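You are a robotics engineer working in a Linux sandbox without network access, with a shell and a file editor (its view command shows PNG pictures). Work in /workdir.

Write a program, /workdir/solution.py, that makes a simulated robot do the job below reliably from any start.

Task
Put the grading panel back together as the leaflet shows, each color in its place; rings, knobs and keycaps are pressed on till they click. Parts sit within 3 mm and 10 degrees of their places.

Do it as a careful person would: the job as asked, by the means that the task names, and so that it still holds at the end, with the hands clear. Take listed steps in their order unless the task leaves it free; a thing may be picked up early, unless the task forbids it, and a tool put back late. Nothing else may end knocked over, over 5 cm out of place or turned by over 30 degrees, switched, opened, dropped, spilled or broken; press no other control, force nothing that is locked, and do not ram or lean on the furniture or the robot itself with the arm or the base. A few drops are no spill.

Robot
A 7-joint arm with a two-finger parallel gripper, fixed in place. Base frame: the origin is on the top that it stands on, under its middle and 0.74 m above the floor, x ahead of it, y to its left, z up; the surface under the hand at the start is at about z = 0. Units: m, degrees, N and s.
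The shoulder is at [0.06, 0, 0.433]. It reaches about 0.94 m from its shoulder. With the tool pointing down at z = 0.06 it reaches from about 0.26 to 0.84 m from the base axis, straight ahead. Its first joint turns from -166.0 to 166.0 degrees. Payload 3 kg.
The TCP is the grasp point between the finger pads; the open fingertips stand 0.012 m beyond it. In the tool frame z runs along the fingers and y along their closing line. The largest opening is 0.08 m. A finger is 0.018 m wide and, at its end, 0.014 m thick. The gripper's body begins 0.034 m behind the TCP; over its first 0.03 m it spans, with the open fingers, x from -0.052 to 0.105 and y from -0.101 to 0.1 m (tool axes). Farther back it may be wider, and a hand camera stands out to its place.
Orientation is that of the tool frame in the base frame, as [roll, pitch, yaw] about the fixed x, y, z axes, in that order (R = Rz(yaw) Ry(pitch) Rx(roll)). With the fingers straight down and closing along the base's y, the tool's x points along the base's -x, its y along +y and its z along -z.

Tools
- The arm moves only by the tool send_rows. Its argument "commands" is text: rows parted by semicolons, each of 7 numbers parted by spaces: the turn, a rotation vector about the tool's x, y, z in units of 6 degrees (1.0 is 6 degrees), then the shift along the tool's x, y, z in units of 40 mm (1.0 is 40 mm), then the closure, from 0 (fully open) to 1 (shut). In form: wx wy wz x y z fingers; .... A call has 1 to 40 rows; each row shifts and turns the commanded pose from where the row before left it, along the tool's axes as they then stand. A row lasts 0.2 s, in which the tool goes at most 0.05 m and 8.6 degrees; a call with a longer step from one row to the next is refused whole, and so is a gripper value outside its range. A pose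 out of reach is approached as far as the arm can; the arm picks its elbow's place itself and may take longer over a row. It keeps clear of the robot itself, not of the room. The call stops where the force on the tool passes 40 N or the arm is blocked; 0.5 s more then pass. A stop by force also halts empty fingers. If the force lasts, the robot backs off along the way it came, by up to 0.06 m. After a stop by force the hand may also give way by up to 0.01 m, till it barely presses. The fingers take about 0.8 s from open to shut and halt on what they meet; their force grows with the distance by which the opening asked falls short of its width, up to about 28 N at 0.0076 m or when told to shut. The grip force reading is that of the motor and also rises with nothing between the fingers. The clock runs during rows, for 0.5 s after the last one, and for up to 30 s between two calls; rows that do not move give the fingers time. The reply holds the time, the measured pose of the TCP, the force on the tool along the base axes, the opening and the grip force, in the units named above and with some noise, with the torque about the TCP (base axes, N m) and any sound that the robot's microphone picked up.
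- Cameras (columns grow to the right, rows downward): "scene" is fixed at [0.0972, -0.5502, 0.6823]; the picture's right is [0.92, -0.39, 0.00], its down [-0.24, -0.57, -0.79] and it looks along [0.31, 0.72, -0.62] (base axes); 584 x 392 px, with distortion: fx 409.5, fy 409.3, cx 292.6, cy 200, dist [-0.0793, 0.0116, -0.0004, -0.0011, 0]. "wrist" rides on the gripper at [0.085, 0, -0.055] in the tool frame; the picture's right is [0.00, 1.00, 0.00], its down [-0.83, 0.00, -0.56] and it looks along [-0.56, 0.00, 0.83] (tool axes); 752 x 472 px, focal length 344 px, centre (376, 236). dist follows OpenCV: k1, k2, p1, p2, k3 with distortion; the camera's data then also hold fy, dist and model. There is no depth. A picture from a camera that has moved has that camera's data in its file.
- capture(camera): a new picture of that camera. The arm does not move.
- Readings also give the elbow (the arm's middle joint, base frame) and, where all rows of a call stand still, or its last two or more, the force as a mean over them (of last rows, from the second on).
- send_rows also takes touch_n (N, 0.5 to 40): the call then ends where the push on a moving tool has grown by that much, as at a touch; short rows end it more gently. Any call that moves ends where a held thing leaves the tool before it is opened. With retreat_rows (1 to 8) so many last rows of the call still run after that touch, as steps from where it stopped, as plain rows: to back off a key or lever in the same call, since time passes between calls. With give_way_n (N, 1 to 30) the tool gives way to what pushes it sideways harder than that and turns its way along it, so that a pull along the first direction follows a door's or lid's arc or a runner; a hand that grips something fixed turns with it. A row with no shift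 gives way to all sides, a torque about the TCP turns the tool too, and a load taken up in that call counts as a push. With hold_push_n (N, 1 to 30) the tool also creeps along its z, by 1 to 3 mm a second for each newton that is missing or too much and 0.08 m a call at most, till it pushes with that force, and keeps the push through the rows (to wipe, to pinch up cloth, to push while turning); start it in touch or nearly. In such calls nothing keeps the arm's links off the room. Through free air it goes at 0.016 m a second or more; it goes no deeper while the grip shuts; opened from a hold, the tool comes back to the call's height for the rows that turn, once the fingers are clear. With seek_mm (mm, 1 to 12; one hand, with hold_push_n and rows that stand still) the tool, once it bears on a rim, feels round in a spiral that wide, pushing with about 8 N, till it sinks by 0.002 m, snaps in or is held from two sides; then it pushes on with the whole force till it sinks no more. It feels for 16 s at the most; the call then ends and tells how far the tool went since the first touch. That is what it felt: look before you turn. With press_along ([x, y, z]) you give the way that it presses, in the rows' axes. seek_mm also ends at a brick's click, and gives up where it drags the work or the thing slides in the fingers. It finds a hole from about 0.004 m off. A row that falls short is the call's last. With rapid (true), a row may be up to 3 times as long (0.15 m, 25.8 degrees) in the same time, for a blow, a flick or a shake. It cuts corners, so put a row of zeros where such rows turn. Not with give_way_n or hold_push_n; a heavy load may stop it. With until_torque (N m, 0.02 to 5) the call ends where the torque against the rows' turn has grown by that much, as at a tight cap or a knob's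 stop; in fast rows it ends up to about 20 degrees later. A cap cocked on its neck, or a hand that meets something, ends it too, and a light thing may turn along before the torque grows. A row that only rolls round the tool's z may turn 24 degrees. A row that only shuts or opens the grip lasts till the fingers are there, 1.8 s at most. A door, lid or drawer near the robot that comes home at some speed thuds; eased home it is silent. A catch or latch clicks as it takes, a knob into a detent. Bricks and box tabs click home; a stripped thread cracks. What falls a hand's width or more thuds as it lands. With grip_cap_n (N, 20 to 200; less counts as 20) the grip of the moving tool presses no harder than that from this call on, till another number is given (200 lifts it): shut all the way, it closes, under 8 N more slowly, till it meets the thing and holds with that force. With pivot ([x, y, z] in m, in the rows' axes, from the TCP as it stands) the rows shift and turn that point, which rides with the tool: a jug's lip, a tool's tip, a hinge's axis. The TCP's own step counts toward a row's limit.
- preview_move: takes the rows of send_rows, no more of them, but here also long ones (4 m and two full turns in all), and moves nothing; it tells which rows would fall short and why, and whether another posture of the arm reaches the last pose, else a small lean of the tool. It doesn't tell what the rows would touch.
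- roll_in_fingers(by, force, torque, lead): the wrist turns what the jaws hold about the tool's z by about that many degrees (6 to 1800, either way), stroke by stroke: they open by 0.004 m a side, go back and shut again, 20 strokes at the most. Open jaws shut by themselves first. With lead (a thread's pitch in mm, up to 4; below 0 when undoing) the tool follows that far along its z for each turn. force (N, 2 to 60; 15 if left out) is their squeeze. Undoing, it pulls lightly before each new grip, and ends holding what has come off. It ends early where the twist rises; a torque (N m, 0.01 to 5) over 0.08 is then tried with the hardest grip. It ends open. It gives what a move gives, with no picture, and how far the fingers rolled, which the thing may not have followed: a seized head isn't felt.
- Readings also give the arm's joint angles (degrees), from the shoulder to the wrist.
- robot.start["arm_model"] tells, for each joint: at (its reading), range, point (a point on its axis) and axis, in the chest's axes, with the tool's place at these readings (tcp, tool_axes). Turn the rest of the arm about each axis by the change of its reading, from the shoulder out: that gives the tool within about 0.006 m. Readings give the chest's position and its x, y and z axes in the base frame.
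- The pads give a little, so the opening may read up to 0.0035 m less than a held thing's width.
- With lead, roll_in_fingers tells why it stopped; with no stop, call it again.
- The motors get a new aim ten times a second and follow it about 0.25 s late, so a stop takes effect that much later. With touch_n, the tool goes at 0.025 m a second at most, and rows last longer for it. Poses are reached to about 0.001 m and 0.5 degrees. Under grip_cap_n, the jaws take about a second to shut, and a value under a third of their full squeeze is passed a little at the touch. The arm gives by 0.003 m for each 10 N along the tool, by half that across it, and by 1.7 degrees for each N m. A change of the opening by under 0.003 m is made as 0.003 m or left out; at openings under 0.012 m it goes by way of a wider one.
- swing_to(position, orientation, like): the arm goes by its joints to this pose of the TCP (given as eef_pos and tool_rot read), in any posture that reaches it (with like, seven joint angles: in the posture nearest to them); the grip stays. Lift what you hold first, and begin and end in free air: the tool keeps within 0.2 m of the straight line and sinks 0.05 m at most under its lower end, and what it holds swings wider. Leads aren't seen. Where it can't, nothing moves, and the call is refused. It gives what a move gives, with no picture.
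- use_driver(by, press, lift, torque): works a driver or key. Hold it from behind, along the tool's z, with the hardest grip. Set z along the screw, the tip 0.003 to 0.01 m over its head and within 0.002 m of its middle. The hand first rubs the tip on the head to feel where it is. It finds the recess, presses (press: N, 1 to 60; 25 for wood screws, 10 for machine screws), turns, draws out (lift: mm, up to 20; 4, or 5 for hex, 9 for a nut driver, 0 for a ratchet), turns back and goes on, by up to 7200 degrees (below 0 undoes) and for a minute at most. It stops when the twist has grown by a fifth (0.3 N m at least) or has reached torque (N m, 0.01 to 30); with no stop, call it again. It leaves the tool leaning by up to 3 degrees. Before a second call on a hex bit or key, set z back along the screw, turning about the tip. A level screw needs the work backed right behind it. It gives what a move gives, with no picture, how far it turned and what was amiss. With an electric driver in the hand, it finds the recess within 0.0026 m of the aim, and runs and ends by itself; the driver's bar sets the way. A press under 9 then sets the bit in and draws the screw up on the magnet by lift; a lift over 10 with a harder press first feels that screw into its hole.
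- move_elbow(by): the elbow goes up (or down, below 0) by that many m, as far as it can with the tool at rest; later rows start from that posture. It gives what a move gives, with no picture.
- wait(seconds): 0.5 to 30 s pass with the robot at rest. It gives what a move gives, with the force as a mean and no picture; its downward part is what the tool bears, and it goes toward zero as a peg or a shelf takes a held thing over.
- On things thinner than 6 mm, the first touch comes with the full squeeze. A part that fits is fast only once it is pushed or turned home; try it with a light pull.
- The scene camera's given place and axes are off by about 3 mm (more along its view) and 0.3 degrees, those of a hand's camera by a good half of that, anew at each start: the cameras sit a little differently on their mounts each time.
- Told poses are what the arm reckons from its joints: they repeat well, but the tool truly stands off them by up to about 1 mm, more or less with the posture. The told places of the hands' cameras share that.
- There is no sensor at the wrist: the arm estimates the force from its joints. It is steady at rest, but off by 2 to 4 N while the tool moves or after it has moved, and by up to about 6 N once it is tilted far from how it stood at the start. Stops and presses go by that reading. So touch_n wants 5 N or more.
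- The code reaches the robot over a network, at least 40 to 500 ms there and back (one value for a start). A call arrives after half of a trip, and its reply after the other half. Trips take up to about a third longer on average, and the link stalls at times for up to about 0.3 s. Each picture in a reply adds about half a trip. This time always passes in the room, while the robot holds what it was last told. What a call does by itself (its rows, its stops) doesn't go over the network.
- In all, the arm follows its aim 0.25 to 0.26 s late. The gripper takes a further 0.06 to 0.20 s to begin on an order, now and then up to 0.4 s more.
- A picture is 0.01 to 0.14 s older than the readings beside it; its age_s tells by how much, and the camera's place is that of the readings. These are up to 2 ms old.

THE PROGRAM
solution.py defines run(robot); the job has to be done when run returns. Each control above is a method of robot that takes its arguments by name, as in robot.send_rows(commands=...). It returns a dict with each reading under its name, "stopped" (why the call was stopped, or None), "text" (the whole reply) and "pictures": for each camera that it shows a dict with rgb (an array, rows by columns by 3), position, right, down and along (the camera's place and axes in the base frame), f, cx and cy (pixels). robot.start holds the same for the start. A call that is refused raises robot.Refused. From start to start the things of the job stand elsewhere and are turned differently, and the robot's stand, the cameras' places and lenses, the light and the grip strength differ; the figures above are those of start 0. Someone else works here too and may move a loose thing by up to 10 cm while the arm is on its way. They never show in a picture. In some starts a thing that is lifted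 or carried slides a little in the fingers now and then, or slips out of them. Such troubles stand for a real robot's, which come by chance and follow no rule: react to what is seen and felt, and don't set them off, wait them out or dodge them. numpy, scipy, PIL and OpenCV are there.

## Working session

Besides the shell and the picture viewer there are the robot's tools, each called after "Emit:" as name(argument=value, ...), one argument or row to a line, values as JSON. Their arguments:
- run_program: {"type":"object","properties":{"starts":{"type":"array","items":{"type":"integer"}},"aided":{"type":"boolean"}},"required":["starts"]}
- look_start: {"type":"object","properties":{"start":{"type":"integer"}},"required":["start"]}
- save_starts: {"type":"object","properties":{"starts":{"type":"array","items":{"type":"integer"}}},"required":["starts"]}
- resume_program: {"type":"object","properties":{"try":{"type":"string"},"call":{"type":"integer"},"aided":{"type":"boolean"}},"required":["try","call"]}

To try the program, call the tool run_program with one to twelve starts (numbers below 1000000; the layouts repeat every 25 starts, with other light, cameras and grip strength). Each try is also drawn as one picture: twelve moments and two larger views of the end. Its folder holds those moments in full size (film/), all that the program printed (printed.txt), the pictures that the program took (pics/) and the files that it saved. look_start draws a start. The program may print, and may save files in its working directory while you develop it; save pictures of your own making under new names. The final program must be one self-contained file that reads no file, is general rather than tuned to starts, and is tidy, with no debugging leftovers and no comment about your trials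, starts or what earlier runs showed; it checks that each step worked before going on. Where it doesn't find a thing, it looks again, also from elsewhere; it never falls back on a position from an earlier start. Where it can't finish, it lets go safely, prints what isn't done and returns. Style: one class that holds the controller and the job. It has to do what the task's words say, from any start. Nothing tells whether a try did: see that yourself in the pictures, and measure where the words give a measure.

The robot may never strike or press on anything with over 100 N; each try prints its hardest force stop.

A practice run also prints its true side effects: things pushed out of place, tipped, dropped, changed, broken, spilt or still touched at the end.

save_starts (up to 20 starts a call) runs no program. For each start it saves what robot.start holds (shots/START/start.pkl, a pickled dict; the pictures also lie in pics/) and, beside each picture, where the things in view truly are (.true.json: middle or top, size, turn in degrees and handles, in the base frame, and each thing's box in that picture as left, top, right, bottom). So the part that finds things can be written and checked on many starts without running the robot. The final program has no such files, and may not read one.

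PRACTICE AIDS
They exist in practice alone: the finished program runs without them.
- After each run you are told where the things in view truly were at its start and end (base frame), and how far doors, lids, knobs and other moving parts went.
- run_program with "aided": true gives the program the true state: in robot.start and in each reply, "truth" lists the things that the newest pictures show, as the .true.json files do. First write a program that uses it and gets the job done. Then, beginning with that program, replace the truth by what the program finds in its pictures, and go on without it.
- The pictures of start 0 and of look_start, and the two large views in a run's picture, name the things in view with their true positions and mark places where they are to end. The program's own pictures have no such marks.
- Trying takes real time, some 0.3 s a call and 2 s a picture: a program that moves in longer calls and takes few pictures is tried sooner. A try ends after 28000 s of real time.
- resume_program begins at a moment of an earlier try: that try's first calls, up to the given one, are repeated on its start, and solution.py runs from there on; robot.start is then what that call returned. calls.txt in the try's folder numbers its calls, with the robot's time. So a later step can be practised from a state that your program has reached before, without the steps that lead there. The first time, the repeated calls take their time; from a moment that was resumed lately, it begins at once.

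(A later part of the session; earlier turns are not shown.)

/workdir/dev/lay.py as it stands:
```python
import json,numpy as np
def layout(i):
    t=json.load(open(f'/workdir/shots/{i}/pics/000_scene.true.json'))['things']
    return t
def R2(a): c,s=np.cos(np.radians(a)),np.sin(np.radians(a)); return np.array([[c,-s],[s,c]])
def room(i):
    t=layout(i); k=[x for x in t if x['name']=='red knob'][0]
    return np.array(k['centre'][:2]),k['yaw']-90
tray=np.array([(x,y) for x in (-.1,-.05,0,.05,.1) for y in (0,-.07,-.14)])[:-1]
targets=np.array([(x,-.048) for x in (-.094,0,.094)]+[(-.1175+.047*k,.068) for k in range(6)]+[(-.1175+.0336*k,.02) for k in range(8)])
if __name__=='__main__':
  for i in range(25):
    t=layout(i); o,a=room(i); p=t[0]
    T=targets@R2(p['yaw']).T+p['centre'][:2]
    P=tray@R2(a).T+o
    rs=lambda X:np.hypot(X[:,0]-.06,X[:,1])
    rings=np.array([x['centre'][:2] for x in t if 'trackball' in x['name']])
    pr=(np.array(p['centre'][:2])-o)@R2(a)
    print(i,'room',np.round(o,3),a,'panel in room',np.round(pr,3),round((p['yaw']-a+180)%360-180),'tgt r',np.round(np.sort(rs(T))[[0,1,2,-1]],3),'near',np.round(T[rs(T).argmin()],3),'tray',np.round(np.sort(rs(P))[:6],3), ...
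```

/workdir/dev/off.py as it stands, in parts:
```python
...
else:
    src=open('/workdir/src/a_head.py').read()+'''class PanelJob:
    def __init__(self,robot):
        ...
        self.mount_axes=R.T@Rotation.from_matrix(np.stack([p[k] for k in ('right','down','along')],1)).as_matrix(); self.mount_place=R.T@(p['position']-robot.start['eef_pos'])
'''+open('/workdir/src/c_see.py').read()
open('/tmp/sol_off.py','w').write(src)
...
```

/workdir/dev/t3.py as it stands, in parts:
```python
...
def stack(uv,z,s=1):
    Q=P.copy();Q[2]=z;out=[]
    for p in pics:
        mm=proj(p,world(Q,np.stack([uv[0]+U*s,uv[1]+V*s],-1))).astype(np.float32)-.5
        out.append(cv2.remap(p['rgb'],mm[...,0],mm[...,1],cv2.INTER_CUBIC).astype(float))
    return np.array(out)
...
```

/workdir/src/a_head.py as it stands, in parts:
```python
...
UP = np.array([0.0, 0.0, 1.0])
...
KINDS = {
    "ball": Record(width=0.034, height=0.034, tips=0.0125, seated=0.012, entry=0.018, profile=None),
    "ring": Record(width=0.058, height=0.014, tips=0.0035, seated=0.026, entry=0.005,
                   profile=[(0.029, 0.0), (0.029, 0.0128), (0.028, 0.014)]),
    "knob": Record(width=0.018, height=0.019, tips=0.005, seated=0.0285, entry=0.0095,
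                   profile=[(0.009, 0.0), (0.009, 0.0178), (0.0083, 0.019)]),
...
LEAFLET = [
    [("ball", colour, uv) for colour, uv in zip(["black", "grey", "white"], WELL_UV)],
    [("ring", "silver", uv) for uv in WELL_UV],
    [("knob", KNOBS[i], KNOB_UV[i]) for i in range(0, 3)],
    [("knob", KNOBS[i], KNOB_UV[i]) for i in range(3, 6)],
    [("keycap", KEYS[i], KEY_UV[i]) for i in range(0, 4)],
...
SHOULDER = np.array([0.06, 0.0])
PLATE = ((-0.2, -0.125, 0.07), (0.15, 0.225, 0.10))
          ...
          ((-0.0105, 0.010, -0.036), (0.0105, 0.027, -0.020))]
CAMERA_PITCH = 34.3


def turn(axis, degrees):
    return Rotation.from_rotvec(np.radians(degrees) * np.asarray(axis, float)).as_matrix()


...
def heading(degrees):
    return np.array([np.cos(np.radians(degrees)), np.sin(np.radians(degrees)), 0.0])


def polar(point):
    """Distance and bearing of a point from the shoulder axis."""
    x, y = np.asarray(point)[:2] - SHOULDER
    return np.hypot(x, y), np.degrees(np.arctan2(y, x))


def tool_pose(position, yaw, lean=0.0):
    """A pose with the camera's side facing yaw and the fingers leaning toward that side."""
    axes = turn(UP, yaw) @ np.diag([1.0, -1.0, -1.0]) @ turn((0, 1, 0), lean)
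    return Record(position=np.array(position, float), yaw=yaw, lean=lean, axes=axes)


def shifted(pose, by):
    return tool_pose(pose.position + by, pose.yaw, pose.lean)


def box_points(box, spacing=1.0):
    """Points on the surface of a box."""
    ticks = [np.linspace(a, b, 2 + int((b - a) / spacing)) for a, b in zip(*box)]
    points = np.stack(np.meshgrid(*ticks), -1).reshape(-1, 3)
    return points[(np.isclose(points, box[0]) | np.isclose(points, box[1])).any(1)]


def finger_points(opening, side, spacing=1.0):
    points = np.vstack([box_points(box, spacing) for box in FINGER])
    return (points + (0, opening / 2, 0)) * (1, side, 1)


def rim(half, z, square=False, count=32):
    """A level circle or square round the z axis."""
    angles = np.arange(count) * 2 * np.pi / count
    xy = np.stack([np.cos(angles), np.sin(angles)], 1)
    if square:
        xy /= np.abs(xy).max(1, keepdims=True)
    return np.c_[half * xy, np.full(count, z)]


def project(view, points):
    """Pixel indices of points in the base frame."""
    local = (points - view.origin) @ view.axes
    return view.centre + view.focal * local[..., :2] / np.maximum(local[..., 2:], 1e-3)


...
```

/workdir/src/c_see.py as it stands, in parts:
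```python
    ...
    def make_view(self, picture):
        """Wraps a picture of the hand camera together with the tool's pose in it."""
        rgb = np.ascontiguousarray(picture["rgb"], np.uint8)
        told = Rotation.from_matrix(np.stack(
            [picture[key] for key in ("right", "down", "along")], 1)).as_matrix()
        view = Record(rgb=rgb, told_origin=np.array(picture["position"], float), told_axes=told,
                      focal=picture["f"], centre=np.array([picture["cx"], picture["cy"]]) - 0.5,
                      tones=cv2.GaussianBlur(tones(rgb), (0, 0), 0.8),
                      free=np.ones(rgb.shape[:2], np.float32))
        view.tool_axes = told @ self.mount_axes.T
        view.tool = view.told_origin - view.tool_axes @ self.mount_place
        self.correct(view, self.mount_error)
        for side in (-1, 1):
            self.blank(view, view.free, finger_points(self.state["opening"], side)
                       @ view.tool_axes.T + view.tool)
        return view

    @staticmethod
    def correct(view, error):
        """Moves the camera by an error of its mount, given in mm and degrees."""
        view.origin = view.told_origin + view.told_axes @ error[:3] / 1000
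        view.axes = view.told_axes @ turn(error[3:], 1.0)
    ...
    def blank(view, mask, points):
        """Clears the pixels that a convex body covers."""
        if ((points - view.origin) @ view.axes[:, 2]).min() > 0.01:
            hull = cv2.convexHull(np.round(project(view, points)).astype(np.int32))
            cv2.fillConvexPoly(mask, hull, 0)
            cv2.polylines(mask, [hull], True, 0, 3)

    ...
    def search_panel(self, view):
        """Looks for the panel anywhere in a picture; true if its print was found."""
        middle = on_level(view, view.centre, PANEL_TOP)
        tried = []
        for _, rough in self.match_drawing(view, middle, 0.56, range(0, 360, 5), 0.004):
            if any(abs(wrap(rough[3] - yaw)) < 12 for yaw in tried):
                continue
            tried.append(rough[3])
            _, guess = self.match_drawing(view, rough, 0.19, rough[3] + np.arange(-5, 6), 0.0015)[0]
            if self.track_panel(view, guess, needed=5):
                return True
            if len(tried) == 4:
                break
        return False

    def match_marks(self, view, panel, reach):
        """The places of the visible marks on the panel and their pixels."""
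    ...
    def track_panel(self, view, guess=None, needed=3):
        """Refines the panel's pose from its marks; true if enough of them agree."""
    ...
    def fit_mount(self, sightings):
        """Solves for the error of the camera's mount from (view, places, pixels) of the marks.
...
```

View /workdir/dev/b.jpg

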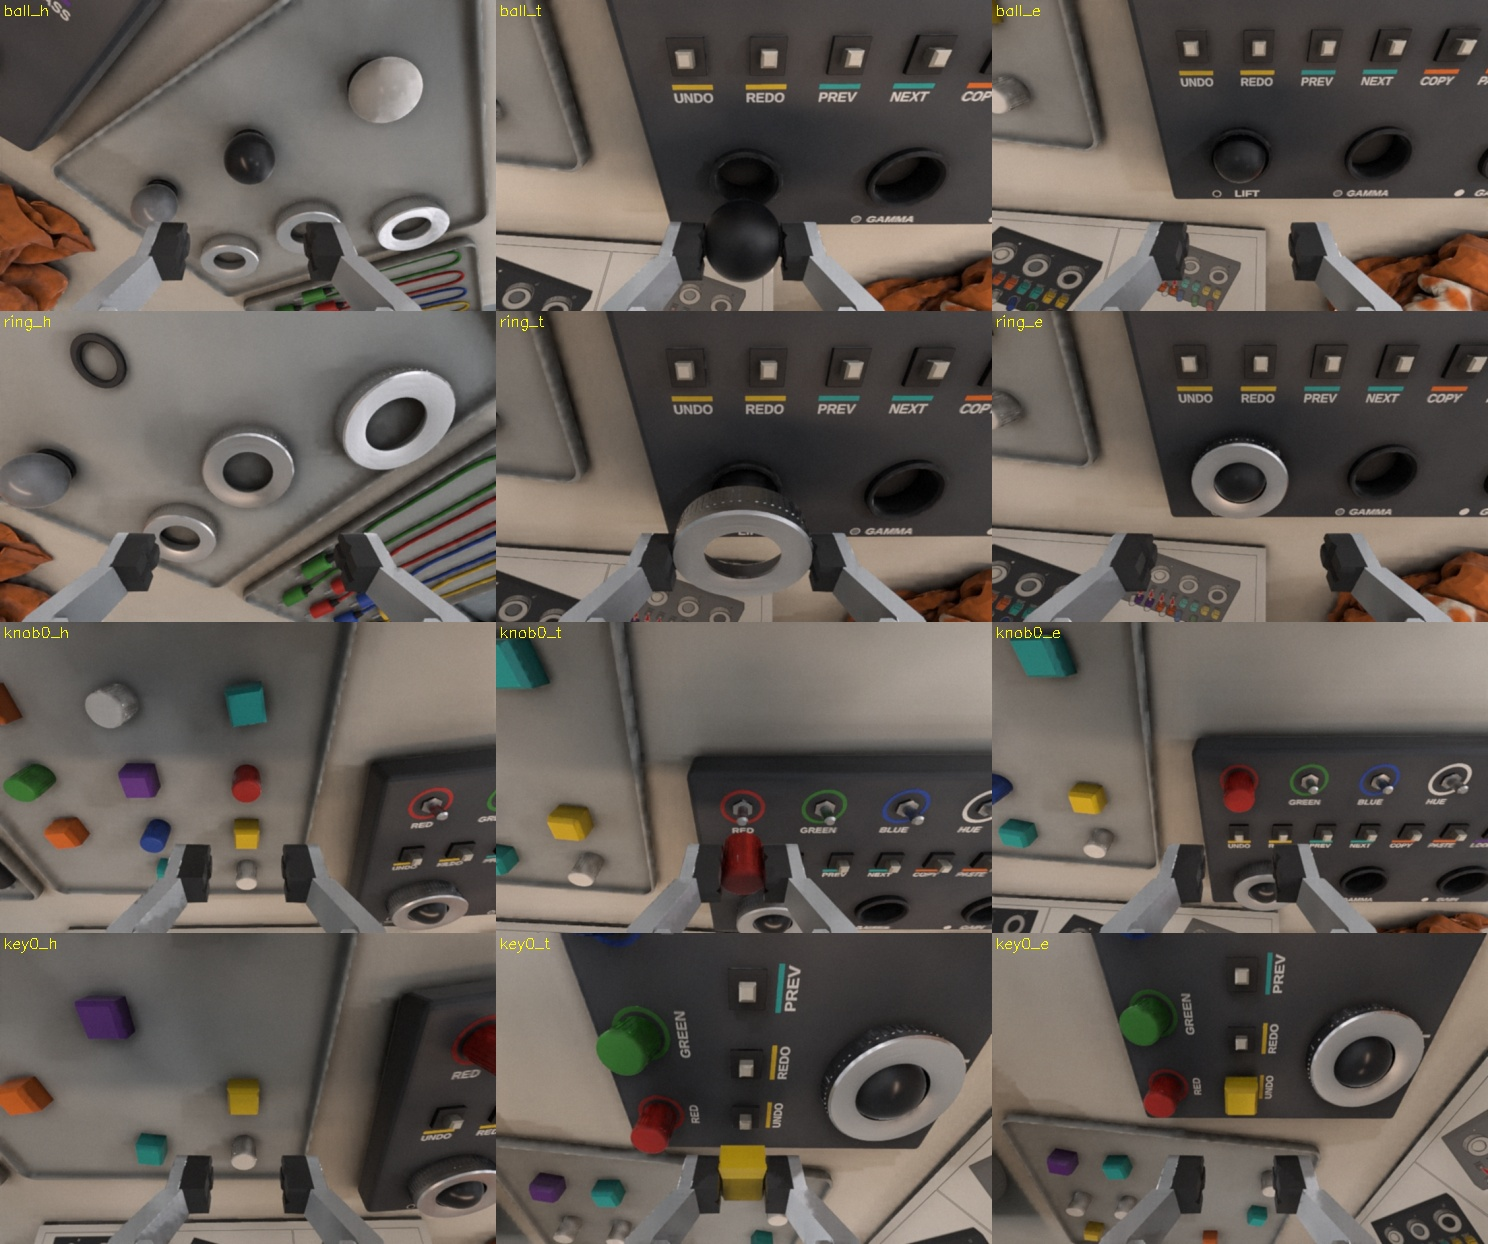

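```bash
cd /workdir; cat > src/b_init.py <<'EOF'

class PanelJob:
    """The controller, what it knows of the table, and the steps of the job."""

    def __init__(self, robot):
        self.robot = robot
        self.state = robot.start
        self.aim = self.measured()
        self.closure = 1 - self.state["opening"] / FULL_OPENING
        self.clicked = False
        camera = robot.start["pictures"]["wrist"]
        self.mount_axes = self.aim.axes.T @ camera_axes(camera)
        self.mount_place = self.aim.axes.T @ (camera["position"] - self.aim.position)
        self.mount_error = np.zeros(6)
        self.panel = None
        self.steps = [[Record(kind=kind, colour=colour, uv=uv, done=False) for kind, colour, uv in step]
                      for step in LEAFLET]
        self.seats = [seat for step in self.steps for seat in step]
        self.parts = []
        self.free_spots = []
        self.held = None

    # ---------------------------------------------------------------- the arm

    def measured(self):
        """The pose of the tool as the arm reads it."""
        axes = Rotation.from_euler("xyz", self.state["tool_rot"], degrees=True).as_matrix()
        pose = tool_pose(self.state["eef_pos"], np.degrees(np.arctan2(axes[0, 1], -axes[1, 1])),
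                         np.degrees(np.arcsin(axes[2, 0])))
        pose.axes = axes
        return pose

    def rows(self, poses, stride, swing):
        """Rows from the commanded pose through these poses, in steps of at most stride and swing."""
        rows, last = [], self.aim
        for start, goal in zip([self.aim] + poses, poses):
            count = int(np.ceil(max(np.linalg.norm(goal.position - start.position) / stride,
                                    np.hypot(goal.yaw - start.yaw, goal.lean - start.lean) / swing) - 1e-6))
            for index in range(count):
                pose = between(start, goal, (index + 1) / count)
                spin = Rotation.from_matrix(last.axes.T @ pose.axes).as_rotvec(degrees=True)
                shift = last.axes.T @ (pose.position - last.position)
                rows.append([*spin / 6, *shift / 0.04, self.closure])
                last = pose
        return rows

    def still(self, count=1):
        return [[0, 0, 0, 0, 0, 0, self.closure]] * count

    def send(self, rows, **options):
        """Sends rows, listens for a click and checks that a held part is still there."""
        for first in range(0, len(rows), 40):
            self.state = self.robot.send_rows(commands=as_text(rows[first:first + 40]), **options)
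            self.clicked |= any(sound in str(self.state.get("heard")) for sound in ("snap", "click"))
            if self.held and self.state["opening"] < 0.6 * KINDS[self.held.kind].width:
                self.aim = self.measured()
                raise RuntimeError("the part slipped out of the fingers")
            if self.state["stopped"]:
                break

    def move(self, *poses, stride=0.045, **options):
        """Moves through the poses; true if the last one was reached without a stop."""
        self.send(self.rows(list(poses), stride, 7.5) + self.still(), **options)
        now, goal = self.measured(), poses[-1]
        miss = np.linalg.norm(now.position - goal.position)
        askew = np.degrees(Rotation.from_matrix(now.axes.T @ goal.axes).magnitude())
        self.aim = now if self.state["stopped"] or miss > 0.0015 or askew > 0.7 else goal
        return not self.state["stopped"] and miss < 0.01 and askew < 4

    def go(self, *poses, **options):
        """Moves through free air."""
        if not self.move(*poses, **options):
            raise RuntimeError(self.state["stopped"] or "a pose was out of reach")

    def settle(self, pose):
        """Takes out what the tool stands off a pose that it has gone to."""
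        for _ in range(3):
            now = self.measured()
            if np.linalg.norm((now.position - pose.position)[:2]) < 0.0005:
                return
            self.aim = now
            self.go(pose)

    def set_opening(self, opening):
        self.closure = float(np.clip(1 - opening / FULL_OPENING, 0, 1))
        self.send(self.still())

    def in_reach(self, poses):
        """Whether the arm can go through these poses from where it is."""
        try:
            reply = self.robot.preview_move(commands=as_text(self.rows(poses, 0.3, 45) + self.still()))
        except self.robot.Refused:
            return False
        return "fall short" not in reply["text"]

    def route(self, goal):
        """A way to a pose that keeps above the parts and off the robot's stand."""
        height = max(self.aim.position[2], goal.position[2], CARRY_HEIGHT)
        start, end = (in_open(pose, height) for pose in (self.aim, goal))
        across = [in_open(between(start, end, share), height) for share in (0.25, 0.5, 0.75)]
        return [in_open(self.aim), start, *across, end, in_open(goal), goal]

    def travel(self, goal):
        self.go(*self.route(goal))

EOF
python3 - <<'EOF'
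import re
p='/workdir/src/a_head.py'; s=open(p).read()
s=s.replace('''CAMERA_PITCH = 34.3
''','''FULL_OPENING = 0.08
CAMERA_PITCH = 34.3
CARRY_HEIGHT = 0.09
SURVEY_HEIGHT = 0.33
''')
s=s.replace('''    """A pose with the camera's side facing yaw and the fingers leaning toward that side."""
    axes = turn(UP, yaw) @ np.diag([1.0, -1.0, -1.0]) @ turn((0, 1, 0), lean)
    return Record(position=np.array(position, float), yaw=yaw, lean=lean, axes=axes)


def shifted(pose, by):
    return tool_pose(pose.position + by, pose.yaw, pose.lean)
''','''    """A pose with the camera's side facing yaw and the fingers leaning toward that side.

    twist is the yaw against the arm's bearing. Both are counted as the last joint winds,
    so that no turn from one yaw to another leads through that joint's stop.
    """
    axes = turn(UP, yaw) @ np.diag([1.0, -1.0, -1.0]) @ turn((0, 1, 0), lean)
    bearing = polar(position - 0.2 * axes[:, 2])[1]
    twist = (yaw - bearing - 45) % 360 + 45
    return Record(position=np.array(position, float), yaw=bearing + twist, lean=lean, axes=axes, twist=twist)


def shifted(pose, by):
    return tool_pose(pose.position + by, pose.yaw, pose.lean)


def between(start, goal, share):
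    return tool_pose(*(getattr(start, key) * (1 - share) + getattr(goal, key) * share
                       for key in ("position", "yaw", "lean")))


def in_open(pose, height=None):
    """The pose moved to a distance from the robot at which the hand can turn freely."""
    distance, bearing = polar(pose.position)
    height = pose.position[2] if height is None else height
    wanted = np.clip(distance, 0.30 if height < 0.13 else 0.34, 0.70)
    return shifted(pose, (wanted - distance) * heading(bearing) + (height - pose.position[2]) * UP)


def as_text(rows):
    return "; ".join(" ".join(f"{value:.5f}" for value in row) for row in rows)


def camera_axes(picture):
    return Rotation.from_matrix(np.stack([picture[key] for key in ("right", "down", "along")], 1)).as_matrix()
''')
open(p,'w').write(s)
p='/workdir/src/c_see.py'; s=open(p).read()
s=s.replace('''        told = Rotation.from_matrix(np.stack(
            [picture[key] for key in ("right", "down", "along")], 1)).as_matrix()
''','''        told = camera_axes(picture)
''')
s=s.replace('''                       @ view.tool_axes.T + view.tool)
        return view
''','''                       @ view.tool_axes.T + view.tool)
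        self.blank(view, view.free, box_points(PLATE, 0.02))
        return view

    def look(self):
        return self.make_view(self.robot.capture(camera="wrist")["pictures"]["wrist"])
''')
s=s.replace('''        if ((points - view.origin) @ view.axes[:, 2]).min() > 0.01:
            hull''','''        points = points[(points - view.origin) @ view.axes[:, 2] > 0.01]
        if len(points):
            hull''')
s=s.replace("needed=5","needed=9")
open(p,'w').write(s)
EOF
cat > src/d_search.py <<'EOF'
    # ---------------------------------------------------------------- looking round

    @staticmethod
    def lookout(target):
        """A high pose from which the camera sees a point on the table."""
        distance, bearing = polar(target)
        stand = np.clip(distance, 0.35, 0.44)
        lean = CAMERA_PITCH - np.degrees(np.arctan2(distance - stand + 0.10, SURVEY_HEIGHT + 0.08))
        return tool_pose(np.r_[SHOULDER, SURVEY_HEIGHT] + stand * heading(bearing), bearing + 180,
                         np.clip(lean, 0, 40))

    def scan(self, around):
        """Yields pictures from high up that cover the table, beginning near a point."""
        targets = [SHOULDER + distance * heading(bearing)[:2]
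                   for distance, bearings in ((0.22, range(-75, 76, 30)), (0.55, range(-75, 76, 25)))
                   for bearing in bearings]
        for target in sorted(targets, key=lambda target: np.linalg.norm(target - around[:2])):
            self.travel(self.lookout(target))
            yield self.look()

    def find_panel(self, around):
        if not any(self.search_panel(view) for view in self.scan(around)):
            raise RuntimeError("the panel was not found")

    def panel_lookout(self, twist, height):
        """A pose over the panel from which the camera sees all of it."""
        yaw = polar(self.panel)[1] + twist
        return in_open(tool_pose(np.r_[self.panel[:2], height] + 0.02 * heading(yaw), yaw, 12))

    def calibrate(self):
        """Finds how the camera sits on the hand, from pictures of the panel from four sides."""
        sightings = []
        for twist in (100, 180, 260, 340):
            pose = self.panel_lookout(twist, 0.19)
            if self.in_reach(self.route(pose)):
                self.travel(pose)
                view = self.look()
                if self.track_panel(view, needed=6) or self.search_panel(view):
                    sightings.append((view, *self.match_marks(view, self.panel, 0.002)))
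        return self.fit_mount(sightings)

EOF
cat > dev/build.py <<'EOF'
import sys,glob
src=''.join(open(f).read() for f in sorted(glob.glob('/workdir/src/?_*.py')))
for extra in sys.argv[1:]: src+='\n'+open(extra).read()
compile(src,'s','exec')
open('/workdir/solution.py','w').write(src)
print(len(src.splitlines()),'lines')
EOF
cat > dev/x_survey.py <<'EOF'
def run(robot):
    J=PanelJob(robot)
    v=J.make_view(robot.start['pictures']['wrist'])
    if not J.search_panel(v): J.find_panel(np.array([.45,0.05]))
    print('panel',J.panel, J.state['t'])
    print('cal',J.calibrate(),J.panel,J.mount_error)
    import json; json.dump(dict(panel=list(J.panel),err=list(J.mount_error)),open('cal.json','w'))
    for v in J.scan(J.panel): print(np.round(v.origin,3),J.state['t'],J.state['joint angles'])
EOF
python3 dev/build.py dev/x_survey.py
cd dev; python3 - <<'EOF'
from lay import *
for i in range(25):
    o,a=room(i); d=(o-[.06,0])@R2(a); print(i,np.round(d,3),a,'wall',round(d[0]+.55,2),'leaflet',round(d[0]+.216,2))
EOF
```

```text
746 lines
0 [0.224 0.019] 0.0 wall 0.77 leaflet 0.44
1 [ 0.224 -0.084] 1.0 wall 0.77 leaflet 0.44
2 [0.225 0.119] 1.0 wall 0.78 leaflet 0.44
3 [ 0.256 -0.01 ] -43.0 wall 0.81 leaflet 0.47
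4 [0.295 0.159] -87.0 wall 0.84 leaflet 0.51
5 [0.235 0.175] 0.0 wall 0.78 leaflet 0.45
6 [0.228 0.164] 1.0 wall 0.78 leaflet 0.44
7 [0.263 0.176] -42.0 wall 0.81 leaflet 0.48
8 [0.231 0.123] 3.0 wall 0.78 leaflet 0.45
9 [0.225 0.12 ] -1.0 wall 0.77 leaflet 0.44
10 [0.295 0.115] -90.0 wall 0.84 leaflet 0.51
11 [0.226 0.115] 0.0 wall 0.78 leaflet 0.44
12 [0.258 0.017] -49.0 wall 0.81 leaflet 0.47
13 [0.295 0.115] -90.0 wall 0.84 leaflet 0.51
14 [0.225 0.202] -2.0 wall 0.78 leaflet 0.44
15 [0.235 0.125] 0.0 wall 0.78 leaflet 0.45
16 [0.253 0.222] -47.0 wall 0.8 leaflet 0.47
17 [0.221 0.182] 1.0 wall 0.77 leaflet 0.44
18 [ 0.249 -0.008] -46.0 wall 0.8 leaflet 0.47
19 [0.226 0.134] -3.0 wall 0.78 leaflet 0.44
20 [0.228 0.124] 0.0 wall 0.78 leaflet 0.44
21 [0.235 0.225] 0.0 wall 0.78 leaflet 0.45
22 [0.217 0.195] -4.0 wall 0.77 leaflet 0.43
23 [0.235 0.125] 0.0 wall 0.78 leaflet 0.45
24 [0.297 0.181] -87.0 wall 0.85 leaflet 0.51
```

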